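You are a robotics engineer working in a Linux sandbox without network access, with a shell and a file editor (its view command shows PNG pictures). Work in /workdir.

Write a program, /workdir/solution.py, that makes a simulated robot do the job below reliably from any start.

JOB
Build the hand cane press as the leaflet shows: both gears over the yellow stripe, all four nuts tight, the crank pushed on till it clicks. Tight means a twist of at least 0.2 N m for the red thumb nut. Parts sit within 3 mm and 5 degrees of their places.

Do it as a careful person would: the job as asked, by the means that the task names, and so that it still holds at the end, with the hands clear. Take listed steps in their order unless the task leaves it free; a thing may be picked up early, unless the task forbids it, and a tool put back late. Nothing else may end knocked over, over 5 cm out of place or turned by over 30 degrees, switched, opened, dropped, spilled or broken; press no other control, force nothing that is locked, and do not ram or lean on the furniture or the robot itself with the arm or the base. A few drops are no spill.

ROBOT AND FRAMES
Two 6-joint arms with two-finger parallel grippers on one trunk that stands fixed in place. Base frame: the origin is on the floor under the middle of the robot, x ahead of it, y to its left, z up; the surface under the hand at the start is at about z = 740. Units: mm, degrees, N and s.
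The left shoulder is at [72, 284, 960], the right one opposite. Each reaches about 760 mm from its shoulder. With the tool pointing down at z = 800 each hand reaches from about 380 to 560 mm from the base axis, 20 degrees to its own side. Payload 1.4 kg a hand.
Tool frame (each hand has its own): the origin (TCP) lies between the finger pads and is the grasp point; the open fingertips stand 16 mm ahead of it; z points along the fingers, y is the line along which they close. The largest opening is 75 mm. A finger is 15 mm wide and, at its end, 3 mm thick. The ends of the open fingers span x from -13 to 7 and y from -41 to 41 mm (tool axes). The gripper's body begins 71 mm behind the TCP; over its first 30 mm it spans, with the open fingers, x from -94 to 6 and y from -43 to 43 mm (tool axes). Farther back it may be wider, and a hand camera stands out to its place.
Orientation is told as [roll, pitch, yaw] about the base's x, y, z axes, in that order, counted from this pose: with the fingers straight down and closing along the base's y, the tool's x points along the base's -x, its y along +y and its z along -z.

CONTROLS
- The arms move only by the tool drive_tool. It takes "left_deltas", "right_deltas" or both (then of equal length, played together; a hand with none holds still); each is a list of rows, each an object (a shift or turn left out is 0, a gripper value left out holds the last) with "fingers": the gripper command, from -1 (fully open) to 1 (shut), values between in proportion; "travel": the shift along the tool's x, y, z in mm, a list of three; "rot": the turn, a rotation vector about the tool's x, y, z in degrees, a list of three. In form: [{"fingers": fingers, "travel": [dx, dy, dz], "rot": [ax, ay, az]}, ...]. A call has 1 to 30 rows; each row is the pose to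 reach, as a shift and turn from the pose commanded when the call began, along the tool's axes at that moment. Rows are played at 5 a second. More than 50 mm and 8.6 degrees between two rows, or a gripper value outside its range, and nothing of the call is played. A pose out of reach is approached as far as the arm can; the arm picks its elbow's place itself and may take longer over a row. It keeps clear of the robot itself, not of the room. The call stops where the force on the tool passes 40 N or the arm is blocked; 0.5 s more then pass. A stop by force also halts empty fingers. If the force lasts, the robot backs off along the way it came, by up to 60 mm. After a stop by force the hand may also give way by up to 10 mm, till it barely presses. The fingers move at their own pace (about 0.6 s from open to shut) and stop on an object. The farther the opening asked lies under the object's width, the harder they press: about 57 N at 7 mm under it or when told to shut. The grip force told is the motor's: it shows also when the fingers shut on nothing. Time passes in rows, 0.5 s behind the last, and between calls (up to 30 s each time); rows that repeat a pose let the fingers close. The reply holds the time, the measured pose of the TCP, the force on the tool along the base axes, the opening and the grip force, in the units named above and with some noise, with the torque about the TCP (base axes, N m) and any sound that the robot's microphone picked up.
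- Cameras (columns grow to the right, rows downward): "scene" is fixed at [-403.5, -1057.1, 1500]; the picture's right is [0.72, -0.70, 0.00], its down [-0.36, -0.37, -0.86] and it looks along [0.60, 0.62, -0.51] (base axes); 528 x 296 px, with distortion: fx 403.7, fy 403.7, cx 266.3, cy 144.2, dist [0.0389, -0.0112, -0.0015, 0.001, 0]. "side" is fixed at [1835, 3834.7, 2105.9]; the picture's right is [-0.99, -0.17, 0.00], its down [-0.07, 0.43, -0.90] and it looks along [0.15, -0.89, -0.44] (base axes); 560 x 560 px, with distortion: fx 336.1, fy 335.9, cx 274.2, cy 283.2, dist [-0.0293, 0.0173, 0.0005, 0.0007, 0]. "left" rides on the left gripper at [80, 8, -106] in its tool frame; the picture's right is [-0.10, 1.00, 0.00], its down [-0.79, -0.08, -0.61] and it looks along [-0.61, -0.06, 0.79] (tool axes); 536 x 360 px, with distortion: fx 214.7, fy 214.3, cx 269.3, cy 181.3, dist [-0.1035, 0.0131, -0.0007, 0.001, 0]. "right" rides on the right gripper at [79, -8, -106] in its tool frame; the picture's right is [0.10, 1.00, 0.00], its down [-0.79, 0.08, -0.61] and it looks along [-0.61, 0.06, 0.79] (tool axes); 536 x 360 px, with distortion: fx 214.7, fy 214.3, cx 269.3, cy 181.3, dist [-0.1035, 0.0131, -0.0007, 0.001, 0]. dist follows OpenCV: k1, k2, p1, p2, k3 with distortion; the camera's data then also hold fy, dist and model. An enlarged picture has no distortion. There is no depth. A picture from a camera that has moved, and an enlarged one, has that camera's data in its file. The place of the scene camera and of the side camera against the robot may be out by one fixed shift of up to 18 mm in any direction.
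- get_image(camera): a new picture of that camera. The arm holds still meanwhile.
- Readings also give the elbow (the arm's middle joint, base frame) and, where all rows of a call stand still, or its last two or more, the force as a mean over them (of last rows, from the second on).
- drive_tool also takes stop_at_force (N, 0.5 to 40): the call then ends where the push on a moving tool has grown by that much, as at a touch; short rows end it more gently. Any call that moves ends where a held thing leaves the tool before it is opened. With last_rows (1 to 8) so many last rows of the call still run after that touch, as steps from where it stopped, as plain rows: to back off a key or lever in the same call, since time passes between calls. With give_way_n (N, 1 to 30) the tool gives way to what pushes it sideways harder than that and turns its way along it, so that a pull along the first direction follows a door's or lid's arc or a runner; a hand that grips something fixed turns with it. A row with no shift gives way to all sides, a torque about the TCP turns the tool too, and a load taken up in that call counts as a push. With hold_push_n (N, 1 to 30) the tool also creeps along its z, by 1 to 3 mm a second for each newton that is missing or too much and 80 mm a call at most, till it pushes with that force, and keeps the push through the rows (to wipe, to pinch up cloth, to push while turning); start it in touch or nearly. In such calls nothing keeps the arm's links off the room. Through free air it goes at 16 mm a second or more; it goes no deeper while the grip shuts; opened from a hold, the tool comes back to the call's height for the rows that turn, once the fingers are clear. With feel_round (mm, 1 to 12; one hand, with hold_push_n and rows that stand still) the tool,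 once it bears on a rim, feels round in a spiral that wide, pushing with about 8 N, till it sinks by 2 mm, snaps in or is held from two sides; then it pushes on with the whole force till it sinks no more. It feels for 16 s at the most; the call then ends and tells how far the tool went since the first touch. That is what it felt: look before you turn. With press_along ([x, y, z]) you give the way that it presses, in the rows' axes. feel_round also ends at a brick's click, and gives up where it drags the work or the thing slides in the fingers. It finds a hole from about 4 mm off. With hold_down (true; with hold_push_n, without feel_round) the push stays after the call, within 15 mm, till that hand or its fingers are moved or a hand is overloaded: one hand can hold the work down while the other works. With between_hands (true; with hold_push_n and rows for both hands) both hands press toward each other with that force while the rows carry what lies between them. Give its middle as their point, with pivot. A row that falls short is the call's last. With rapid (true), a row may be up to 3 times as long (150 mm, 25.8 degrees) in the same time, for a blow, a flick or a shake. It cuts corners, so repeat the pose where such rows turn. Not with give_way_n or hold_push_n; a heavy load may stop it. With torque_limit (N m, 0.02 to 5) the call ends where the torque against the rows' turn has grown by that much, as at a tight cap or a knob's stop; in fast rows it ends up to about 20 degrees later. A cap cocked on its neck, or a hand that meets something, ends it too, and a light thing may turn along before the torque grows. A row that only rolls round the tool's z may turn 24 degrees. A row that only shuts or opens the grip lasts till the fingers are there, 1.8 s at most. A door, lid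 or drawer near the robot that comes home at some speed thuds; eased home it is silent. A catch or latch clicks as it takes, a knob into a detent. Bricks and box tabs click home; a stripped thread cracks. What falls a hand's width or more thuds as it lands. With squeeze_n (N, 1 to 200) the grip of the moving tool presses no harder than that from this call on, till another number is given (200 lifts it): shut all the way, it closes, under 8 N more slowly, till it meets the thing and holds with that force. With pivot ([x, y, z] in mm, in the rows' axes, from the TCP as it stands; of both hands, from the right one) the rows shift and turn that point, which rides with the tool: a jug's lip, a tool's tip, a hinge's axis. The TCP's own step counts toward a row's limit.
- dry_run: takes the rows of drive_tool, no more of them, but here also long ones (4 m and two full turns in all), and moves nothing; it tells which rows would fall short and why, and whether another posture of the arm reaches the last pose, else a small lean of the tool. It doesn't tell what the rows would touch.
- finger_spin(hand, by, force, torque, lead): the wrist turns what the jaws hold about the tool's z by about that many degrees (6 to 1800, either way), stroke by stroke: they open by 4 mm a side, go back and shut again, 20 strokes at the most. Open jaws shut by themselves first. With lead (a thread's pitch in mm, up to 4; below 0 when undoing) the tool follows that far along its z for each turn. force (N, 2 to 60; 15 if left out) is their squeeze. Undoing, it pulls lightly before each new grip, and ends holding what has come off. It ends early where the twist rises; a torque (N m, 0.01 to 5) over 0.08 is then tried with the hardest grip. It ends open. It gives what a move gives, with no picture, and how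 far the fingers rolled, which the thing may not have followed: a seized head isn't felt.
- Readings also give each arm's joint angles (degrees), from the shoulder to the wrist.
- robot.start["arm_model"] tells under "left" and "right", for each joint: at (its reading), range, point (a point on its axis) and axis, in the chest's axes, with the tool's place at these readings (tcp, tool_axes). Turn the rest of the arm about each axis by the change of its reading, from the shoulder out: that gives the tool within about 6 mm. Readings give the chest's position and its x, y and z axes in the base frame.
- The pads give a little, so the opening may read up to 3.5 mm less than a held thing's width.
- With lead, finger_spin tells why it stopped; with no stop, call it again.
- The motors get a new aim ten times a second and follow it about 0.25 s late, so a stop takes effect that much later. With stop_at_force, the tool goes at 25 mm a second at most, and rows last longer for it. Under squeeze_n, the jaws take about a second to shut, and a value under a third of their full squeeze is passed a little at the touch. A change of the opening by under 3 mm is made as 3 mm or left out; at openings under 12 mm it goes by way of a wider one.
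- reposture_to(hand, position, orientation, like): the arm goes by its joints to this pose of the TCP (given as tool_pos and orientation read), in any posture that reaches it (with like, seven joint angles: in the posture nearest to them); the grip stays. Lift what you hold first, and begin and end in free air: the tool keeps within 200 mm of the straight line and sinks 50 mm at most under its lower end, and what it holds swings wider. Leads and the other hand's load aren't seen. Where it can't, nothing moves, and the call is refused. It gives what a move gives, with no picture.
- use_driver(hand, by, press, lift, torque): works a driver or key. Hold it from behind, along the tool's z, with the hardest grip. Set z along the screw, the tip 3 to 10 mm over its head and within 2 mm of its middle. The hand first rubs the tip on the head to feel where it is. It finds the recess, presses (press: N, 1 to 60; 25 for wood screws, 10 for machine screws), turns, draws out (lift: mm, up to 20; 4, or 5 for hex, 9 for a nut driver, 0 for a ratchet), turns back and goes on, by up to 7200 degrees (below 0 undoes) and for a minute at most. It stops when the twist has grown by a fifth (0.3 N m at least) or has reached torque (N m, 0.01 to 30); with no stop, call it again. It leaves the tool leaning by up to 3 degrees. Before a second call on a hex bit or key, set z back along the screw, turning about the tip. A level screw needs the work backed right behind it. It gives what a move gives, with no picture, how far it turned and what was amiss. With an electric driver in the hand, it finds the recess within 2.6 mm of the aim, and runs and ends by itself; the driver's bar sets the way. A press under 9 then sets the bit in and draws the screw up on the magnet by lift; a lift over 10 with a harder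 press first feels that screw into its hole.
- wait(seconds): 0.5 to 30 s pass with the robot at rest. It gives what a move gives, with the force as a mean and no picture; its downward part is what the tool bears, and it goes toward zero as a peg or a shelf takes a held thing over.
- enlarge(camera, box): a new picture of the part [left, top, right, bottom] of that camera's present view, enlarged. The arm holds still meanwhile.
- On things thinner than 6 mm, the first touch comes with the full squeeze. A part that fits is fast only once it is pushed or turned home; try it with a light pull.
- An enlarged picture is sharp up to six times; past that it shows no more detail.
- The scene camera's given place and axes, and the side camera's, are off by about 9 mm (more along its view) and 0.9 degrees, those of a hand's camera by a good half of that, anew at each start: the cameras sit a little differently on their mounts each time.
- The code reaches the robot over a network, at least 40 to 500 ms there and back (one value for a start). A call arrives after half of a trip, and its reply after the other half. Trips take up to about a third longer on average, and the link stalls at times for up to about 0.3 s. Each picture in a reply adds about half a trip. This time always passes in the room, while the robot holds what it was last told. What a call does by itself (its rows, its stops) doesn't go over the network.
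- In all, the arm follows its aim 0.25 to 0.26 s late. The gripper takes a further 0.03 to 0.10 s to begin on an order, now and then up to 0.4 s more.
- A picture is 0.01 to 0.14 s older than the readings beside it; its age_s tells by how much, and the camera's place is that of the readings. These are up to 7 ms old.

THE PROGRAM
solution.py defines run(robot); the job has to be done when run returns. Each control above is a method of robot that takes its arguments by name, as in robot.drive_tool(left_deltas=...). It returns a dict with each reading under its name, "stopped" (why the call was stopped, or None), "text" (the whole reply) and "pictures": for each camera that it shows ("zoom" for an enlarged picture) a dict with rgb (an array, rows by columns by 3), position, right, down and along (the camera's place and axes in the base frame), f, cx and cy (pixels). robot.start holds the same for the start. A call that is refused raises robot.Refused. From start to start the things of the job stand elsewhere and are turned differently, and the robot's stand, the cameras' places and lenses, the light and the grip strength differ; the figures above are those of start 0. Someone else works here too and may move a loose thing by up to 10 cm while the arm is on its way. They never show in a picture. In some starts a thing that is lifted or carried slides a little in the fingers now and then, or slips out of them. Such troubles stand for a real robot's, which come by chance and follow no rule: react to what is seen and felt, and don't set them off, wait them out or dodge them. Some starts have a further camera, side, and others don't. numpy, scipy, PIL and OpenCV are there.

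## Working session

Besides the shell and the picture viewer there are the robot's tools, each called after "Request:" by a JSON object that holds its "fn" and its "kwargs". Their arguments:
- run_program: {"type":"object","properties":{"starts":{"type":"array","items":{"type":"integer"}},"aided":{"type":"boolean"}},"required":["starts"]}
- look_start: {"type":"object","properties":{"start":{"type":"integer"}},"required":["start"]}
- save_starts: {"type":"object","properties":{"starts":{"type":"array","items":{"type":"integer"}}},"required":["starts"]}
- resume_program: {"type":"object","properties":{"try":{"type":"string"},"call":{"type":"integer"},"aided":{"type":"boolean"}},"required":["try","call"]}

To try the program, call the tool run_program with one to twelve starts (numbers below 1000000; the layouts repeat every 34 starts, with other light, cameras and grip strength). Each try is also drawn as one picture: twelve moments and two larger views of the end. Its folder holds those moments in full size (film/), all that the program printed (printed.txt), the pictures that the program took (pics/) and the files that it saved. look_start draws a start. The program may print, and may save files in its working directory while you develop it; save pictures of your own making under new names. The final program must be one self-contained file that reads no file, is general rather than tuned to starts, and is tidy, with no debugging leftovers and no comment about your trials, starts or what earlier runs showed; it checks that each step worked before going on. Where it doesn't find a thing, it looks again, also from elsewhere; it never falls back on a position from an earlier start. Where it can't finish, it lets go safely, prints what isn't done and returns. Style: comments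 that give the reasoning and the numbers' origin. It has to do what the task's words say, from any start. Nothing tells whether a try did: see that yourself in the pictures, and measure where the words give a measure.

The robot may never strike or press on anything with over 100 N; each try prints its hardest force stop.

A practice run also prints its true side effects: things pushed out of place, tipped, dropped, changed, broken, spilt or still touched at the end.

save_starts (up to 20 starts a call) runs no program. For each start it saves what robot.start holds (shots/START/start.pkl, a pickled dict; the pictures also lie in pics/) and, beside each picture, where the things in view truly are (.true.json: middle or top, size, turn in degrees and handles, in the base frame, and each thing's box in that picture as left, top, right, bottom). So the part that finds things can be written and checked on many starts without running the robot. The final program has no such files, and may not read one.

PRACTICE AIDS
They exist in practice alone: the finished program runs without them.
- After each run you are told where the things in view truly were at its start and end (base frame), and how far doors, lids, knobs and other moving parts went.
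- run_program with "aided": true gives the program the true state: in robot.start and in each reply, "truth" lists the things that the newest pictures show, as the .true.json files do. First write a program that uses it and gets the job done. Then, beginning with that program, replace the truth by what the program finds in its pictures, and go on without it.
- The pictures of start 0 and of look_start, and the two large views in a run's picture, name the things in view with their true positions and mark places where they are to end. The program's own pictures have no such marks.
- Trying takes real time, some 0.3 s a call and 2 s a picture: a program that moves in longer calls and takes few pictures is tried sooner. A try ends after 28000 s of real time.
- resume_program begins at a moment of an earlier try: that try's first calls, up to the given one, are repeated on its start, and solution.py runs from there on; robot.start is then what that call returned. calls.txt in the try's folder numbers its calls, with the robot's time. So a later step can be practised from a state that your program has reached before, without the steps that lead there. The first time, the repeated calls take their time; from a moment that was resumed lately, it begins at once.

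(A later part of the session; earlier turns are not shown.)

```bash
cd /workdir; cat src/20_shape.py src/40_models.py src/70_kinds.py
```

```text
# ----------------------------------------------------------------------------
# Solid models: unions of convex pieces, with their edges and surface sampled
# ----------------------------------------------------------------------------
def box(x, y, z):
    return np.array(list(itertools.product(x, y, z)), float)


def prism(axis, span, outline):
    """A convex outline in the two other coordinates, drawn out along an axis."""
    k = 'xyz'.index(axis)
    return np.vstack([np.insert(np.array(outline, float), k, s, axis=1) for s in span])


def circle(radius, middle=(0, 0), sides=20):
    a = np.arange(sides) * 2 * np.pi / sides
    return radius * np.c_[np.cos(a), np.sin(a)] + middle


def lathe(axis, profile, middle=(0, 0), sides=20):
    """A convex body of revolution; profile lists (place along the axis, radius)."""
    return np.vstack([prism(axis, [s], circle(r, middle, sides)) for s, r in profile])


def mirrored(pieces, axis):
    flip = np.where(np.arange(3) == 'xyz'.index(axis), -1, 1)
    return list(pieces) + [p * flip for p in pieces]


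class Shape:
    """pieces: corner arrays of convex solids. marks: (closed outline, normal) drawn on a face.

    pitch is the distance between the sample points on edges; the surface gets one per 2 pitches.
    """

    def __init__(self, pieces, marks=(), pitch=2.0, shiny=False):
        self.pieces, self.corners = pieces, np.vstack(list(pieces) + [m for m, _ in marks])
        self.middle = (self.corners.min(0) + self.corners.max(0)) / 2
        self.radius = norm(self.corners - self.middle).max()
        planes, edges, faces, first = [], [], [], 0
        for piece in pieces:
            hull = ConvexHull(piece)
            n = hull.equations[:, :3]
            planes.append(np.unique(hull.equations.round(5) + 0.0, axis=0))
            faces += [(piece[s], m) for s, m in zip(hull.simplices, n)]
            for i, (simplex, beside) in enumerate(zip(hull.simplices, hull.neighbors)):
                for k, j in enumerate(beside):
                    if j > i and n[i] @ n[j] < 0.9995:
                        edges.append([*(np.delete(simplex, k) + first), *n[i], *n[j]])
            first += len(piece)
        self.planes = np.vstack(planes).astype(np.float32)
        self.firsts = np.cumsum([0] + [len(p) for p in planes[:-1]])
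        for outline, n in marks:
            edges += [[first + i, first + (i + 1) % len(outline), *n, *n] for i in range(len(outline))]
            first += len(outline)
        self._sample_edges(np.array(edges), pitch)
        self._sample_surface(faces, 2 * pitch)
        self.plain = np.ones(len(self.points), bool)      # edges that have the part's own colour
        self.probes = box(*zip(self.corners.min(0), self.corners.max(0)))
        self.shiny, self.views = shiny, {}

    def _sample_edges(self, edges, pitch):
        ends = edges[:, :2].astype(int)
        count = np.maximum(1, np.round(norm(np.diff(self.corners[ends], axis=1)[:, 0]) / pitch)).astype(int)
        which = np.repeat(np.arange(len(edges)), count)
        part = np.concatenate([(np.arange(n) + 0.5) / n for n in count])[:, None]
        a, b = self.corners[ends[which, 0]], self.corners[ends[which, 1]]
        p, n1, n2 = a + part * (b - a), edges[which, 2:5], edges[which, 5:8]
        # Where two pieces join, an edge of one is no edge of the whole: there is matter beside it.
        out, side = unit(n1 + n2), unit(n1 - n2)
        free = np.ones(len(p), bool)
        for probe in (out, n1 + 0.6 * side, n2 - 0.6 * side):
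            free &= self.distance(p + 0.3 * probe) > 0.02
        self.ends, self.part = ends[which][free], part[free]
        self.points, self.tangents, self.n1, self.n2 = p[free], unit(b - a)[free], n1[free], n2[free]
        bend = np.sum(self.n1 * self.n2, axis=1)
        # Facets of a round face meet at under 32 degrees and show only as its outline.
        self.sharp = (bend < 0.85) | (bend > 0.9999)

    def _sample_surface(self, faces, pitch):
        corners, normals = np.array([f for f, _ in faces]), np.array([n for _, n in faces])
        area = norm(np.cross(corners[:, 1] - corners[:, 0], corners[:, 2] - corners[:, 0])) / 2
        n = int(area.sum() / pitch ** 2) + 1
        which = np.searchsorted(np.cumsum(area), (np.arange(n) + 0.5) * area.sum() / n)
        weights = np.random.default_rng(0).dirichlet([1, 1, 1], n)
        p = np.einsum('nk,nkj->nj', weights, corners[which])
        outer = self.distance(p + 0.3 * normals[which]) > 0.02
        self.skin, self.skin_normals = p[outer], normals[which][outer]

    def distance(self, points):
        """How far points are from the solid (negative inside); errs on the near side at corners."""
        d = np.asarray(points, np.float32) @ self.planes[:, :3].T + self.planes[:, 3]
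        return np.maximum.reduceat(d, self.firsts, axis=-1).min(-1)

    def hides(self, points, eye, grown):
        """For each point, whether the solid, grown by so many mm, lies between it and the eye."""
        ray = points - eye
        along = np.clip(ray @ (self.middle - eye) / np.sum(ray * ray, axis=1), 0, 1)
        near = norm(eye + along[:, None] * ray - self.middle) < self.radius + abs(grown)
        hidden = np.zeros(len(points), bool)
        if near.any():
            at_point = points[near].astype(np.float32) @ self.planes[:, :3].T + (self.planes[:, 3] - grown)
            at_eye = (self.planes[:, :3] @ eye + self.planes[:, 3] - grown).astype(np.float32)
            with np.errstate(divide='ignore', invalid='ignore'):
                t = at_point / (at_point - at_eye)
            enter = np.where(at_point > 0, np.where(at_eye > 0, 2, t), 0)
            leave = np.where((at_eye > 0) & (at_point <= 0), t, 1)
            hidden[near] = (np.maximum.reduceat(enter, self.firsts, axis=1)
                            < np.minimum.reduceat(leave, self.firsts, axis=1)).any(1)
        return hidden

    def seen_edges(self, eye, most=None):
        """Edge samples that an eye (in the shape's axes) sees, and which of them are outline."""
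        view = unit(eye - self.points)
        f1, f2 = np.sum(view * self.n1, axis=1), np.sum(view * self.n2, axis=1)
        outline = (f1 > 0) != (f2 > 0)
        seen = np.flatnonzero(outline | (self.sharp & (f1 > 0.12) & (f2 > 0.12)))
        if most and len(seen) > 2 * most:
            seen = seen[np.linspace(0, len(seen) - 1, 2 * most).astype(int)]
        seen = seen[~self.hides(self.points[seen], eye, -0.05)]
        return seen, outline[seen]

    def seen_skin(self, eye, most):
        seen = np.flatnonzero(np.sum(unit(eye - self.skin) * self.skin_normals, axis=1) > 0.2)
        if len(seen) > most:
            seen = seen[np.linspace(0, len(seen) - 1, most).astype(int)]
        return seen[~self.hides(self.skin[seen], eye, -0.05)]

    def coloured(self, skin, up):
        """Which surface samples show the part's own colour: the sides of a shiny part mirror the table."""
        return np.sum(self.skin_normals[skin] * up[..., None, :], axis=-1) > (0.5 if self.shiny else -2)

    def view(self, direction):
        """Even draws of the edge, outline and surface samples seen from about this direction."""
        key = tuple(np.round(unit(direction) * 4).astype(int))
        if key not in self.views:
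            eye = self.middle + unit(np.array(key) + (0.03, 0.05, 0.07)) * (200 + 2 * self.radius)
            edges, outline = self.seen_edges(eye, 150)
            self.views[key] = [a[np.linspace(0, len(a) - 1, n).astype(int)] for a, n in
                               ((edges, 64), (edges[outline], 32), (self.seen_skin(eye, 80), 24))]
        return self.views[key]


# ----------------------------------------------------------------------------
# The kit. Sizes were measured in enlarged pictures of the parts.
# Press axes: origin under the middle of the base, x along the rollers to the
# crank, y away from the feed side, z up. Each part's axes are those of the
# press when it is in its place, with the origin in its middle.
# ----------------------------------------------------------------------------
TABLE_Z = 740.0
BOARD = 8.0           # thickness of the two boards that the parts lie on
CHEEK_X = 64.0        # middle of a cheek
STUD_Y, STUD_TOP, POST_TOP = 30.0, 181.5, 153.0
PIN_Y, PIN_TOP, PIER_TOP = -59.2, 103.7, 86.9
FLOOR_TOP, WALL_TOP = 14.4, 43.5


def face_circle(axis, place, radius, middle, facing, sides=16):
    return prism(axis, [place], circle(radius, middle, sides)), np.eye(3)['xyz'.index(axis)] * facing


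def frame_shape():
    x = (CHEEK_X - 7.7, CHEEK_X + 7.7)
    post = prism('x', x, [(16.3, WALL_TOP), (41.7, WALL_TOP), (41.7, POST_TOP), (20.3, POST_TOP), (16.3, POST_TOP - 4)])
    stud = lathe('z', [(POST_TOP, 3.7), (STUD_TOP - 0.7, 3.7), (STUD_TOP, 3.2)], (CHEEK_X, STUD_Y), 16)
    pin = lathe('z', [(PIER_TOP, 3.7), (PIN_TOP - 3.9, 3.7), (PIN_TOP, 2)], (CHEEK_X, PIN_Y), 16)
    wall = prism('x', x, [(-71.9, FLOOR_TOP), (72.4, FLOOR_TOP), (57.8, WALL_TOP), (-71.9, WALL_TOP)])
    pier = box(x, (-71.9, -41.7), (WALL_TOP, PIER_TOP))
    gusset = prism('x', x, [(41.7, WALL_TOP), (57.8, WALL_TOP), (41.7, 88.9)])
    cheek = mirrored([post, stud], 'y') + [pin, wall, pier, gusset]
    rails = mirrored([box((-30.4, 30.4), (28.2, 34), (FLOOR_TOP, 16.8))], 'y')
    stripe = prism('z', [FLOOR_TOP], [(-96.2, -75), (-77.6, -75), (-77.6, 75), (-96.2, 75)])
    shape = Shape(mirrored(cheek, 'x') + rails + [box((-99.3, 99.3), (-77.5, 77.5), (2.3, FLOOR_TOP))], [(stripe, UP)], 3.0)
    x, y, z = shape.points.T
    shape.plain = (z < np.where(y < -50, PIER_TOP, POST_TOP) + 0.1) & (x > -75)      # not steel, not the stripe
    return shape


def block_shape(half, saddle_up, saddle_down):
    """A web between the posts with a flange on each face, and half-round saddles for the shafts."""
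    a = np.radians([0, 22.5, 45, 67.5, 90])
    ys, depths = [*(7.5 * np.sin(a)), 15.3], [*(7.5 * np.cos(a)), 0]
    slices = [prism('x', (-12.6, 12.6), [(ys[k], z) for k in (i, i + 1) for z in
                                        (half - saddle_up * depths[k], saddle_down * depths[k] - half)])
              for i in range(5)]
    return Shape(mirrored(slices + mirrored([box((8.7, 12.6), (15.3, 19.9), (-half, half))], 'x'), 'y'), pitch=1.0)


def bridge_shape():
    """Its long edges say nothing of where it ends, so the holes get many samples."""
    holes = [face_circle('z', 6.8 * s, 5, (0, STUD_Y * t), s, 40) for s in (1, -1) for t in (1, -1)]
    return Shape([box((-11, 11), (-43.9, 43.9), (-6.8, 6.8))], holes, 2.2, shiny=True)


def nut_shape():
    """A red knurled body on a brass boss."""
    shape = Shape([lathe('z', [(-3.6, 12.7), (8, 12.7)], sides=24), lathe('z', [(-8, 6.5), (-3.6, 6.5)], sides=16)],
                  [face_circle('z', 8 * s, 4, (0, 0), s) for s in (1, -1)], 1.0)
    shape.plain = shape.points[:, 2] > -3.7
    return shape


def feed_shape():
    holes = [face_circle('z', z, 5, (CHEEK_X * t, 0), s) for s, z in ((1, -7.4), (-1, -12)) for t in (1, -1)]
    fins = mirrored([box((18.1, 23.8), (-15.3, 15.3), (-7.4, 11.3))], 'x')
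    return Shape([box((-74, 74), (-15.3, 15.3), (-12, -7.4))] + fins, holes, 1.5)


def pan_shape():
    def wall(low, high):
        return np.array([(*p, -13.3) for p in low] + [(*p, 13.3) for p in high])
    side = wall(itertools.product((-52.8, 52.8), (26.2, 27.3)), itertools.product((-54, 54), (27.3, 28.4)))
    end = wall(itertools.product((51.7, 52.8), (-27.3, 27.3)), itertools.product((52.9, 54), (-28.4, 28.4)))
    return Shape(mirrored([side], 'y') + mirrored([end], 'x') + [box((-52.8, 52.8), (-27.3, 27.3), (-13.3, -12))], pitch=1.5, shiny=True)


def strainer_shape():
    feet = mirrored(mirrored([box((38, 42), (14, 18), (-10.5, -3.5))], 'x'), 'y')
    return Shape([box((-49, 49), (-24, 24), (-3.5, -2)), box((-20, 20), (-1.5, 1.5), (-2, 10.6))] + feet, pitch=1.5)


def roller_shape(end):
    return Shape([lathe('x', [(-92, 26.5), (-80, 26.5)], sides=32), lathe('x', [(-50.2, 23), (50.2, 23)], sides=32),
                  lathe('x', [(-80, 6.8), (end - 1, 6.8), (end, 6)], sides=16)], [face_circle('x', -92, 7, (0, 0), -1)])


def crank_shape():
    """The origin is the mouth of the socket; the arm hangs down."""
    end = (0, -73.3)
    return Shape([lathe('x', [(0, 11.7), (1, 12.7), (23.3, 12.7), (24.3, 11.7)], sides=24),
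                  box((1.6, 7.3), (-7.8, 7.8), (end[1], 0)), lathe('x', [(1.3, 10.2), (8.2, 10.2)], end),
                  lathe('x', [(8.2, 7.8), (22, 10.2), (56.2, 10.2), (58.9, 6)], end)],
                 [face_circle('x', 0, 8.4, (0, 0), -1)], 1.5)


# One finger in tool axes, from its inner face: z, lowest x, highest x, thickness at these two, set-back.
FINGER = np.array([(13.3, -5.1, 6.1, 1.0, 2.5, 0), (3.7, -14.2, 6.2, 1.1, 4.2, 0), (-13.7, -28.4, 6.7, 5.5, 7.2, 0.7),
                   (-32.7, -44.1, 7.2, 12.1, 14.7, 1.8), (-50.7, -64.5, 6.3, 21.5, 23.4, 1.5), (-64.7, -95, 6.9, 25.6, 28, 0.9)])


def finger_pieces(opening):
    cuts = [np.array([(lo, back, z), (hi, back, z), (hi, t_hi, z), (lo, t_lo, z)]) + (0, opening / 2, 0)
            for z, lo, hi, t_lo, t_hi, back in FINGER]
    return [np.vstack(cuts[i:i + 2]) for i in range(len(cuts) - 1)]


# ----------------------------------------------------------------------------
# The kinds of part: how they look, how they may lie, and how to hold them
# ----------------------------------------------------------------------------
X_AXIS, Y_AXIS = np.eye(3)[:2]
HALF_TURN = [np.eye(4), turn('z', 180)]
ANY_SIDE_UP = HALF_TURN + [turn('x', 180), turn('y', 180)]


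def all_round(axis):
    return [turn(axis, a) for a in range(0, 360, 15)]


class Kind:
    """weight: in N. sure: a likeness that only a true fit reaches. twins: the turns that leave the part as it was.
    ups: its directions that point up when it rests flat."""

    def __init__(self, name, count, weight, shape, colour, sure, twins, ups, leans=True):
        self.name, self.count, self.weight, self.shape, self.colour = name, count, weight, shape, colour
        self.sure, self.twins, self.leans = sure, np.array(twins), leans
        self.rests = [least_turn(np.array(up) + 1e-6, UP) for up in ups]
        self.flat = self.distinct([rot('z', a) @ R for R in self.rests for a in range(0, 360, 6)], 4)
        self.tilted = None

    def distinct(self, turns, degrees):
        """Thins out a list of turns, so that no two, twins counted, lie closer than so many degrees."""
        kept = turns[0][None]
        for R in turns[1:]:
            traces = (R @ self.twins[:, :3, :3]).reshape(-1, 9) @ kept.reshape(-1, 9).T
            if traces.max() < 1 + 2 * np.cos(np.radians(degrees + 7.5 * (len(self.twins) > 4))):
                kept = np.concatenate([kept, R[None]])
        return kept

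    def any_way(self):
        """Turns that cover all the ways in which it might lean."""
        if self.tilted is None:
            slim = self.shape.radius > 45      # a long part leans by little, but its heading matters more
            leans = [rot('x', a) @ rot('y', b) for a in (-16, 0, 16) for b in (-8, 0, 8)]
            turns = ([R @ lean for R in self.flat for lean in leans] if slim else
                     list(Rotation.random(3000, random_state=0).as_matrix()))
            self.tilted = self.distinct(turns, 6 if slim else 15)
        return self.tilted

    def lowest(self, R):
        """The height of its lowest point above its origin, for a turn or a stack of them."""
        return (R[..., 2, :] @ self.shape.corners.T).min(-1)


PAN = Kind('pan', 1, 0.6, pan_shape(), 'grey', 0.73, HALF_TURN, [UP, Y_AXIS])
STRAINER = Kind('strainer', 1, 0.5, strainer_shape(), 'grey', 0.74, HALF_TURN, [UP], False)
BRASS = Kind('brass block', 2, 1.7, block_shape(13.8, 1, 0), 'brass', 0.68, HALF_TURN, [UP, -UP, X_AXIS, Y_AXIS])
WHITE = Kind('white block', 2, 0.5, block_shape(26.8, 1, 1), 'white', 0.69, ANY_SIDE_UP, [UP, X_AXIS, Y_AXIS])
BLACK = Kind('black block', 2, 0.3, block_shape(12.8, 0, 1), 'dark', 0.72, HALF_TURN, [UP, -UP, X_AXIS, Y_AXIS])
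SHORT = Kind('short roller', 2, 5.0, roller_shape(78), 'grey or dark', 0.6, all_round('x'), [UP], False)
LONG = Kind('long roller', 1, 5.3, roller_shape(103), 'grey or dark', 0.6, all_round('x'), [UP], False)
BRIDGE = Kind('bridge', 2, 0.7, bridge_shape(), 'grey', 0.74, ANY_SIDE_UP, [UP, X_AXIS], False)
NUT = Kind('nut', 4, 0.2, nut_shape(), 'red', 0.72, all_round('z'), [UP, -UP, X_AXIS])
FEED = Kind('feed plate', 1, 0.3, feed_shape(), 'yellow', 0.62, HALF_TURN, [UP, -UP, Y_AXIS])
CRANK = Kind('crank', 1, 1.0, crank_shape(), 'green or red', 0.58, [np.eye(4)], [X_AXIS, Y_AXIS, -Y_AXIS])
# The order of search, the plainest to see first. Both rollers are sought as short ones and told apart later.
KINDS = [FEED, CRANK, NUT, BRASS, SHORT, PAN, STRAINER, WHITE, BRIDGE, BLACK]
FRAME = frame_shape()
```

```bash
cd /workdir; cat src/50_vision.py src/75_find.py
```

```text
# ----------------------------------------------------------------------------
# Pictures, and fitting a shape's edges to them
# ----------------------------------------------------------------------------
def ramp(value, zero, one):
    return np.clip((value - zero) / (one - zero), 0, 1)


# Each camera's gains are set so that the table top shows as TABLE_RGB. Colours are then told by
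# x = log(red / green), y = log(green / blue) and brightness v; wood has x 0.1 to 0.4, y 0.25 to 0.65.
TABLE_RGB = np.array([160.0, 117, 80])
COLOURS = {
    'green': lambda x, y, v: ramp(x, -0.1, -0.3) * ramp(y, 0.0, 0.15),
    'red': lambda x, y, v: ramp(x - 0.3 * y, 0.5, 0.75),
    'brass': lambda x, y, v: ramp(y, 0.62, 0.8) * ramp(x, 0.1, 0.2) * ramp(x, 1.0, 0.8),
    'yellow': lambda x, y, v: ramp(y, 0.62, 0.8) * ramp(x - 0.1 * y, 0.18, 0.08),
    'grey': lambda x, y, v: ramp(np.abs(y), 0.28, 0.16) * ramp(np.abs(x), 0.25, 0.15),
    'white': lambda x, y, v: COLOURS['grey'](x, y, v) * ramp(v, 80, 130),
    'dark': lambda x, y, v: ramp(v, 90, 65) * ramp(y, 0.75, 0.6) * ramp(np.abs(x - 0.2), 0.5, 0.35),
    'grey or dark': lambda x, y, v: np.maximum(COLOURS['grey'](x, y, v), COLOURS['dark'](x, y, v)),
    'green or red': lambda x, y, v: np.maximum(COLOURS['green'](x, y, v), COLOURS['red'](x, y, v)),
    'wood': lambda x, y, v: ramp(np.abs(y - 0.46), 0.28, 0.2) * ramp(np.abs(x - 0.27), 0.26, 0.2) * ramp(v, 55, 75),
    'board': lambda x, y, v: COLOURS['wood'](x, y, v) * ramp(y - 1.8 * x, -0.04, 0.04),
}


def camera_pose(data):
    u, _, v = np.linalg.svd(np.array([data['right'], data['down'], data['along']]).T)
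    return pose(data['position'], u @ v)


def sample(image, u):
    u = u.astype(np.float32)
    return cv2.remap(image, u[..., 0], u[..., 1], cv2.INTER_LINEAR, borderMode=cv2.BORDER_REPLICATE)


class Picture:
    """An enlarged (so undistorted) picture. camera: its best known pose; screens: what hides the view."""

    def __init__(self, data, camera, screens, gains):
        self.camera, self.eye, self.screens, self.gains = camera, camera[:3, 3], list(screens), gains
        self.f, self.middle = data['f'], np.array([data['cx'], data['cy']])
        self.rgb = cv2.GaussianBlur(data['rgb'].astype(np.float32), (0, 0), 0.9)
        self.size = np.array(self.rgb.shape[1::-1])
        self.gx = cv2.Sobel(self.rgb, cv2.CV_32F, 1, 0, ksize=3, scale=1 / 8)
        self.gy = cv2.Sobel(self.rgb, cv2.CV_32F, 0, 1, ksize=3, scale=1 / 8)
        self.maps = {}

    def project(self, points):
        X = (points - self.eye) @ self.camera[:3, :3]
        depth = np.maximum(X[..., 2], 1.0)
        return X[..., :2] / depth[..., None] * self.f + self.middle, depth

    def ray(self, u):
        x = (np.asarray(u) - self.middle) / self.f
        return np.concatenate([x, np.ones_like(x[..., :1])], -1) @ self.camera[:3, :3].T

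    def on_level(self, u, z):
        ray = self.ray(u)
        return self.eye + ray * ((z - self.eye[2]) / np.minimum(ray[..., 2], -0.02))[..., None]

    def inside(self, u, margin=2):
        return np.all((u >= margin) & (u <= self.size - 1 - margin), axis=-1)

    def shows(self, points, screens=()):
        u, depth = self.project(points)
        seen = self.inside(u) & (depth > 20)
        screens = [*self.screens, *screens]
        if screens and seen.any():
            # Only a screen whose ball comes near the bundle of rays needs the full test.
            middle = points[seen].mean(0)
            ray, balls = middle - self.eye, np.array([T[:3, :3] @ shape.middle + T[:3, 3] for shape, T, _ in screens])
            apart = norm(self.eye + np.clip((balls - self.eye) @ ray / (ray @ ray), 0, 1)[:, None] * ray - balls)
            for (shape, T, grown), room in zip(screens, apart - norm(points[seen] - middle).max()):
                if room < shape.radius + 3:
                    back = inv(T)
                    seen[seen] = ~shape.hides(apply(back, points[seen]), apply(back, self.eye), grown)
        return seen

    def colour(self, name):
        """How well each pixel suits a colour, from 0 to 1."""
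        if name not in self.maps:
            r, g, b = (self.rgb * self.gains + 6).astype(np.float32).transpose(2, 0, 1)
            self.maps[name] = COLOURS[name](np.log(r / g), np.log(g / b), np.maximum(r, g))
        return self.maps[name]

    def shrunk(self, image, scale):
        return cv2.resize(image, None, fx=scale, fy=scale, interpolation=cv2.INTER_AREA)

    def ridges(self, scale):
        """Edge strength in 8 directions, shrunk and smeared so that a rough guess still meets it."""
        if scale in self.maps:
            return self.maps[scale]
        fine = min(1.0, 3 * scale)
        rgb = self.shrunk(self.rgb, fine)
        gx, gy = [cv2.Sobel(rgb, cv2.CV_32F, *d, ksize=3, scale=1 / 8) / (rgb + 25) for d in ((1, 0), (0, 1))]
        xx, xy, yy = (gx * gx).sum(2), (gx * gy).sum(2), (gy * gy).sum(2)
        maps, size = [], self.shrunk(self.rgb, scale).shape[1::-1]
        for a in np.arange(8) * np.pi / 8:
            along = np.maximum(float(np.cos(a) ** 2) * xx + float(np.sin(2 * a)) * xy + float(np.sin(a) ** 2) * yy, 0)
            e = np.maximum(np.sqrt(along) - 1.5 * np.sqrt(np.maximum(xx + yy - along, 0)), 0)
            e = cv2.dilate((e / (e + 0.04)).astype(np.float32), np.ones((5, 5)))
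            maps.append(cv2.resize(e, size, interpolation=cv2.INTER_AREA))
        return self.maps.setdefault(scale, np.array(maps))


class Edges:
    """A shape's edge samples that a picture should show, with the picture's edges near each."""

    def __init__(self, picture, shape, T, reach, colour=None, screens=(), most=400):
        k, outline = shape.seen_edges(apply(inv(T), picture.eye), most)
        X = apply(T, shape.points[k])
        u, depth = picture.project(X)
        tangent = picture.project(X + 0.1 * shape.tangents[k] @ T[:3, :3].T)[0] - u
        keep = picture.shows(X, screens) & (norm(tangent) * depth / picture.f > 0.025)
        self.share = keep.mean() if len(k) else 0.0
        self.index, self.outline, self.X, self.u, depth, tangent = [a[keep] for a in (k, outline, X, u, depth, unit(tangent))]
        self.count = len(self.index)
        if not self.count:
            return
        n = np.c_[tangent[:, 1], -tangent[:, 0]]
        out = picture.project(self.X + 0.1 * (shape.n1 + shape.n2)[self.index] @ T[:3, :3].T)[0] - self.u
        self.n = n * np.where(np.sum(out * n, axis=1) < 0, -1, 1)[:, None]
        x = (self.u - picture.middle) / picture.f
        # Pixels along the normal for each mm and degree that the shape is nudged.
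        J = (np.c_[self.n, -np.sum(self.n * x, axis=1)] * (picture.f / depth)[:, None]) @ picture.camera[:3, :3].T
        self.J = np.c_[J, np.radians(np.cross(self.X - T[:3, 3], J))]
        # A shiny part shows its own colour only on faces that look up.
        normals = np.stack([shape.n1[self.index], shape.n2[self.index]]) @ T[:3, :3].T
        tinted = np.any((np.sum(normals * (picture.eye - self.X), axis=-1) > 0) & (normals[..., 2] > 0.5), axis=0)
        self._search(picture, reach, colour, shape.plain[self.index] & (tinted | (not shape.shiny)), shape.shiny)

    def _search(self, picture, reach, colour, plain, shiny):
        steps = np.arange(-reach - 1, reach + 2)
        n = self.n[:, None].astype(np.float32)
        grid = self.u[:, None] + steps[:, None] * n
        gx, gy = sample(picture.gx, grid), sample(picture.gy, grid)
        along, across = gx * n[..., :1] + gy * n[..., 1:], gx * n[..., 1:] - gy * n[..., :1]
        # The place of an edge comes from the plain gradient, its weight from the contrast.
        size = norm(along)
        a, b, c = size[:, :-2], size[:, 1:-1], size[:, 2:]
        peak = (b >= a) & (b > c)
        offset = steps[1:-1] + np.where(peak, 0.5 * (a - c) / np.minimum(a - 2 * b + c, -1e-6), 0)
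        level = sample(picture.rgb, grid) + 25
        e = np.maximum(norm(along / level) - 1.2 * norm(across / level) - 0.004, 0)[:, 1:-1] * peak
        weight = e / (e + 0.04)
        if colour:
            inner, outer = [sample(picture.colour(colour), grid[:, 1:-1] + s * n) for s in (-3, 3)]
            suits = np.where(self.outline[:, None], inner * (1 - 0.5 * outer), (np.maximum if shiny else np.minimum)(inner, outer))
            weight = weight * np.where(plain[:, None], 0.1 + 0.9 * suits, 1)
        best = np.argsort(-weight, axis=1)[:, :4]
        self.offset, self.weight = np.take_along_axis(offset, best, 1), np.take_along_axis(weight, best, 1)

    def solve(self, widths, stiffness, pull):
        """The nudge that best lays the samples on edges, each choosing softly among its candidates."""
        step = np.zeros(6)
        for width in widths:
            p = self.weight * np.exp(-0.5 * ((self.offset - (self.J @ step)[:, None]) / width) ** 2)
            total = p.sum(1)
            self.met = total / (total + 0.1)
            self.aim = (p * self.offset).sum(1) / (total + 1e-9)
            self.trust = 0.2 * self.met / width ** 2      # neighbouring samples err alike: one in five counts
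            self.information = (self.J.T * self.trust) @ self.J
            step = np.linalg.solve(self.information + stiffness, (self.J.T * self.trust) @ self.aim + stiffness @ pull)
        return step


def springs(mm, degrees, axes=None):
    """Stiffness of a belief about a pose that is good to so many mm and degrees along the given axes."""
    K = np.diag(1 / np.r_[np.broadcast_to(mm, 3), np.broadcast_to(degrees, 3)] ** 2.0)
    if axes is None:
        return K
    R = np.kron(np.eye(2), axes)
    return R @ K @ R.T


def fit(picture, shape, T, stiffness, reaches, colour=None, screens=(), belief=None, most=400):
    """Refines pose T. Returns it with the share of its visible edges that were met, and those edges."""
    belief = T if belief is None else belief
    for reach in reaches:
        edges = Edges(picture, shape, T, reach, colour, screens, most)
        if edges.count < 20:
            return T, 0.0, edges
        T = nudge(T, edges.solve(np.geomspace(reach / 2, max(reach / 5, 0.9), 4), stiffness, gap(T, belief)))
    return T, edges.met.mean(), edges


def guesses(picture, shape, colour, poses, window, count, grain=0.1):
    """Slides each pose over the picture by up to window radii; returns the best few that differ.

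    The score adds edges met and the part's colour inside its outline, less that colour just outside.
    """
    middles = poses[:, :3, :3] @ shape.middle + poses[:, :3, 3]
    radius = shape.radius * picture.f / np.median(picture.project(middles)[1])
    scale = min(1.0, 1.25 ** -round(np.log(grain * radius) / np.log(1.25)))      # in steps, so that the maps are shared
    half = int(np.ceil(window * radius * scale))
    tint = picture.shrunk(picture.colour(colour), scale)
    maps = np.concatenate([picture.ridges(scale), tint[None]])
    maps = np.pad((maps * 255).astype(np.uint8), ((0, 0), (2 * half + 1,) * 2, (2 * half + 1,) * 2), constant_values=40)
    windows = np.lib.stride_tricks.sliding_window_view(maps, (2 * half + 1,) * 2, axis=(1, 2))

    def project(points):
        return (picture.project(points @ poses[:, :3, :3].transpose(0, 2, 1) + poses[:, None, :3, 3])[0] + 0.5) * scale - 0.5

    def mean(layer, u, counted=None):
        x, y = [np.clip(np.round(u[..., k]).astype(int) + half + 1, 0, windows.shape[2 - k] - 1) for k in (0, 1)]
        counted = np.ones(x.shape, bool) if counted is None else counted
        total = (windows[layer, y, x] * counted[..., None, None]).sum(1, dtype=np.uint16)
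        return total / (255.0 * np.maximum(counted.sum(1), 1))[:, None, None]

    views = [shape.view(d) for d in np.einsum('nji,nj->ni', poses[:, :3, :3], picture.eye - middles)]
    edge, rim, skin = [np.array(a) for a in zip(*views)]
    u = project(shape.points[edge])
    t = project(shape.points[edge] + shape.tangents[edge]) - u
    score = mean(np.round(np.arctan2(-t[..., 0], t[..., 1]) * 8 / np.pi).astype(int) % 8, u)
    u = project(shape.points[rim])
    out = unit(project(shape.points[rim] + shape.n1[rim] + shape.n2[rim]) - u)
    inner = mean(8, project(shape.skin[skin]), shape.coloured(skin, poses[:, 2, :3]))
    score += 0.4 * (inner + (inner if shape.shiny else mean(8, u - out)) - mean(8, u + 1.5 * out))
    score = score.reshape(len(poses), -1)
    found = []
    for i in np.argsort(-score.max(1))[:20 * count]:
        slid = np.array(np.divmod(score[i].argmax(), 2 * half + 1))[::-1] - half
        T = poses[i].copy()
        T[:3, 3] += picture.camera[:3, :2] @ slid * picture.project(middles[i])[1] / (scale * picture.f)
        if all(norm(apply(T, shape.probes) - apply(other, shape.probes)).max() > 0.3 * shape.radius for other in found):
            found.append(T)
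        if len(found) == count:
            break
    return found


# ----------------------------------------------------------------------------
# Recognising parts in a picture
# ----------------------------------------------------------------------------
def likeness(picture, kind, T, screens=()):
    """How well the picture bears out a part at pose T, from 0 to 1, and the share of it that is in view."""
    edges = Edges(picture, kind.shape, T, 3, kind.colour, screens)
    seen = kind.shape.seen_skin(apply(inv(T), picture.eye), 150)
    skin = apply(T, kind.shape.skin[seen[kind.shape.coloured(seen, T[2, :3])]])
    skin = skin[picture.shows(skin, screens)]
    if edges.count < 20 or len(skin) < 10:
        return 0.0, 0.0
    met = (edges.weight * np.exp(-0.5 * (edges.offset / 1.2) ** 2)).sum(1)
    met = met / (met + 0.1)
    tint = sample(picture.colour(kind.colour), picture.project(skin)[0][None]).mean()
    rim = edges.outline / (edges.outline.sum() + 1)
    around = sample(picture.colour(kind.colour), (edges.u + 5 * edges.n)[None])[0] @ rim
    return (met.mean() + met @ rim) / 2 * (0.4 + 0.6 * tint) * (1 - 0.3 * ramp(around, 0.25, 0.6)), edges.share


def refine(picture, kind, T, stiffness, mm, screens=(), belief=None):
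    """Fits a part whose edges may lie so many mm off in the picture."""
    reach = mm * picture.f / picture.project(apply(T, kind.shape.middle))[1]
    reaches = np.geomspace(max(reach, 4), 3, 3 + (reach > 12)).astype(int)
    return fit(picture, kind.shape, T, stiffness, reaches, kind.colour, screens, belief, 200)[0]


def recognise(picture, kind, pixel, screens=()):
    """The best (likeness, pose) for a part of this kind that lies on the table at about this pixel."""
    shape, best = kind.shape, (0.0, None)
    foot = TABLE_Z + BOARD + (5 if kind in (SHORT, LONG) else -2)      # rollers lie in cradles; a few parts are off the boards
    for leaning in (False, True)[:1 + kind.leans]:
        turns = kind.any_way() if leaning else kind.flat
        middles = turns @ shape.middle
        poses = np.tile(np.eye(4), (len(turns), 1, 1))
        poses[:, :3, :3] = turns
        poses[:, :3, 3] = picture.on_level(np.tile(pixel, (len(turns), 1)), foot - kind.lowest(turns) + middles[:, 2]) - middles
        for T in guesses(picture, shape, kind.colour, poses, 0.5, 8 if leaning else 4, 0.08):
            T[:3, 3] += (picture.eye - T[:3, 3]) * (foot - kind.lowest(T[:3, :3]) - T[2, 3]) / (picture.eye - T[:3, 3])[2]
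            T = refine(picture, kind, T, springs((10, 10, 3), 10 if leaning else (0.6, 0.6, 10)), 0.1 * shape.radius + 2, screens)
            score, share = likeness(picture, kind, T, screens)
            # Most parts lie flat and the right way up; a part that is mostly hidden proves little.
            score *= min(1, 0.1 + share) * (1 - 0.04 * leaning - 0.08 * ramp((T @ kind.twins)[:, 2, 2].max(), 0.7, -0.5))
            score *= 1 - 0.5 * ramp(abs(T[2, 3] + kind.lowest(T[:3, :3]) - foot), 10, 25)
            if score > best[0]:
                best = (score, T)
        if best[0] > kind.sure + 0.05 or best[0] < 0.25:
            break
    return best


def outline_mask(picture, shape, T):
    mask = np.zeros(picture.size[::-1], np.uint8)
    for piece in shape.pieces:
        u, depth = picture.project(apply(T, piece))
        if depth.min() > 20:
            cv2.fillConvexPoly(mask, cv2.convexHull(np.clip(u, -5000, 5000).round().astype(np.int32)), 1)
    spare = int(np.clip(4 * picture.f / picture.project(apply(T, shape.middle))[1], 1, 20))      # 4 mm
    return cv2.dilate(mask, np.ones((2 * spare + 1,) * 2)) > 0


def spots(picture, kind, zone, most):
    """Pixels in the zone (a mask) round which there is enough of the kind's colour to be such a part."""
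    scale = 0.25
    tint = picture.shrunk(picture.colour(kind.colour) * zone, scale)
    rows, columns = np.indices(tint.shape)
    pixels = (np.dstack([columns, rows]) + 0.5) / scale - 0.5
    per_mm = scale * picture.f / picture.project(picture.on_level(pixels, TABLE_Z + 20))[1]
    sides = np.sort(np.ptp(kind.shape.corners, axis=0))
    sigma = 0.5 * kind.shape.radius * np.median(per_mm)
    # The colour's area within a Gaussian window, against that of the part's smallest face.
    area = cv2.GaussianBlur(tint / per_mm ** 2, (0, 0), sigma, borderType=cv2.BORDER_CONSTANT) * 2 * np.pi * sigma ** 2
    found = []
    while len(found) < most and area.max() > 0.3 * sides[0] * sides[1]:
        at = np.unravel_index(area.argmax(), area.shape)
        found.append(pixels[at])
        area[np.hypot(rows - at[0], columns - at[1]) < 1.1 * kind.shape.radius * per_mm[at]] = 0
    return found


class Part:
    def __init__(self, kind, T):
        self.kind, self.pose, self.fitted = kind, T, False
        self.rise = 0.0      # how much higher than that it showed in the last close look, by the arm's errors

    @property
    def middle(self):
        return apply(self.pose, self.kind.shape.middle)

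    def overlaps(self, other):
        """Whether the two would fill the same room, so that one of them is a mistake."""
        small, large = sorted((self, other), key=lambda part: part.kind.shape.radius)
        points = apply(inv(large.pose) @ small.pose, small.kind.shape.skin[::5])
        return np.mean(large.kind.shape.distance(points) < 3) > 0.3


class Ground:
    """The table top and the two boards as convex outlines in the base's x and y, from their colours."""
    CELL = 3.0

    def __init__(self, pictures, bench):
        self.bench = bench
        cells = np.stack(np.meshgrid(np.arange(-570, 570, self.CELL), np.arange(-390, 240, self.CELL), [BOARD / 2]), -1)[:, :, 0]
        self.cells = apply(bench, cells)
        votes = np.zeros((3,) + cells.shape[:2])
        for picture in pictures:
            u, depth = picture.project(self.cells)
            hidden = np.any([outline_mask(picture, shape, T) for shape, T, _ in picture.screens + [(FRAME, bench, 0)]], axis=0)
            weight = picture.inside(u) * (1 - sample(hidden.astype(np.float32), u)) * (300 / np.maximum(depth, 150)) ** 4
            votes += weight * np.array([np.ones_like(weight), *[sample(picture.colour(c), u) for c in ('wood', 'board')]])
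        seen, wood, board = votes
        board = self.patches(board > 0.5 * seen + 0.01, 5)
        self.boards = [self.rectangle(self.cells[half]) for half in (board & (cells[..., 0] < 0), board & (cells[..., 0] > 0))
                       if half.sum() * self.CELL ** 2 > 100 ** 2]
        self.table = cv2.convexHull(self.cells[board | self.patches(wood > 0.5 * seen + 0.01, 11)][:, :2].astype(np.float32))[:, 0]

    def patches(self, mask, thinnest):
        """A mask without streaks under so many cells wide, and without patches under 60 mm square."""
        mask = cv2.morphologyEx(mask.astype(np.uint8), cv2.MORPH_CLOSE, np.ones((3, 3)))
        labels, stats = cv2.connectedComponentsWithStats(cv2.morphologyEx(mask, cv2.MORPH_OPEN, np.ones((thinnest,) * 2)))[1:3]
        return (labels > 0) & (stats[:, 4] * self.CELL ** 2 > 60 ** 2)[labels]

    @staticmethod
    def rectangle(points):
        """The rectangle round the points along whose sides most of them lie; parts may hide its corners."""
        turns = rot('z', np.arange(0, 90, 0.5))[:, :2, :2]
        turned = points[::3, :2] @ turns
        low, high = turned.min(1), turned.max(1)
        k = ((turned < low[:, None] + 10) | (turned > high[:, None] - 10)).sum((1, 2)).argmax()
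        return np.array([low[k], (high[k, 0], low[k, 1]), high[k], (low[k, 0], high[k, 1])]) @ turns[k].T

    @staticmethod
    def within(outline, points):
        """How far points lie inside a convex outline, in mm."""
        inward = unit((np.roll(outline, -1, axis=0) - outline) @ [[0, 1], [-1, 0]])
        inward *= np.sign(np.sum((outline.mean(0) - outline) * inward, axis=1))[:, None]
        return (points[..., :2] @ inward.T - np.sum(outline * inward, axis=1)).min(-1)

    def on_board(self, points):
        return np.max([self.within(b, points) for b in self.boards] + [np.full(points.shape[:-1], -1e3)], axis=0)

    def height(self, points):
        """The level of what lies beneath; a board's edge is known to a few mm only."""
        return TABLE_Z + BOARD * ramp(self.on_board(points), -5, -1)

    def beyond(self, points):
        """How far points lie behind the far edge of the nearer board, where the leaflet and the wall begin."""
        local = apply(inv(self.bench), points)
        ends = [apply(inv(self.bench), np.c_[b, np.zeros(4)]) for b in self.boards]
        far = [max([e[:, 1].max() for e in ends if s * e[:, 0].mean() > 0] + [80]) for s in (-1, 1)]
        return local[..., 1] - np.where(local[..., 0] < -150, far[0], far[1])

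    def zone(self, picture):
        """The pixels in which a part that lies on the table could show."""
        points = picture.on_level(np.dstack(np.indices(picture.size[::-1])[::-1]), TABLE_Z + 15)
        return (self.within(self.table, points) > -15) & (self.beyond(points) < 12)


def long_end(pictures, T):
    """How much steel shows where only the long roller has a shaft; the two are alike otherwise."""
    steel = [0.5]
    for picture in pictures:
        if picture.shows(apply(T, [(-50, 0, 0), (100, 0, 0)])).all():
            end = apply(refine(picture, SHORT, T, springs(5, 2), 6), [(x, 0, 0) for x in range(84, 101, 2)])
            steel.append(sample(picture.colour(SHORT.colour), picture.project(end)[0][None]).mean())
    return np.mean(steel)


def find_parts(pictures, ground, press, known):
    """Looks for all parts that are not among the known ones; returns those found."""
    zones, screens, parts = [ground.zone(picture) for picture in pictures], [], list(known)

    def explain(shape, T):
        screens.append((shape, T, 1.0))
        for picture, zone in zip(pictures, zones):
            zone &= ~outline_mask(picture, shape, T)

    for picture, zone in zip(pictures, zones):
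        for shape, T, _ in picture.screens:
            zone &= ~outline_mask(picture, shape, T)
    for shape, T in [(FRAME, press)] + [(part.kind.shape, part.pose) for part in known]:
        explain(shape, T)
    for kind in KINDS:
        missing = kind.count - sum(kind is (SHORT if part.kind is LONG else part.kind) for part in parts)
        if not missing:
            continue
        # Spots far from a picture's border go first: there the whole part shows.
        places = [(picture, u) for picture, zone in zip(pictures, zones) for u in spots(picture, kind, zone, missing + 3)]
        places.sort(key=lambda place: -np.minimum(place[1], place[0].size - place[1]).min() / place[0].f)
        found = []
        for picture, u in places:
            sure = [part for score, part in found if score > kind.sure]
            if len(sure) >= missing:
                break
            if any(outline_mask(picture, kind.shape, part.pose)[int(u[1]), int(u[0])] for part in sure):
                continue
            score, T = recognise(picture, kind, u, screens)
            if (score > kind.sure - 0.2 and ground.within(ground.table, T[:3, 3]) > -8 and ground.beyond(T[:3, 3]) < 5
                    and not any(Part(kind, T).overlaps(other) for other in parts)):
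                rivals = [entry for entry in found if Part(kind, T).overlaps(entry[1])]
                if all(score > entry[0] for entry in rivals):
                    found = [entry for entry in found if entry not in rivals] + [(score, Part(kind, T))]
        for score, part in sorted(found, key=lambda entry: -entry[0])[:missing]:
            parts.append(part)
            explain(kind.shape, part.pose)
    rollers = [part for part in parts[len(known):] if part.kind is SHORT]
    if rollers and not any(part.kind is LONG for part in known):
        ends = [long_end(pictures, part.pose) for part in rollers]
        if max(ends) > 0.5 or sum(part.kind is SHORT for part in parts) == 2:
            rollers[np.argmax(ends)].kind = LONG
    return parts[len(known):]
```

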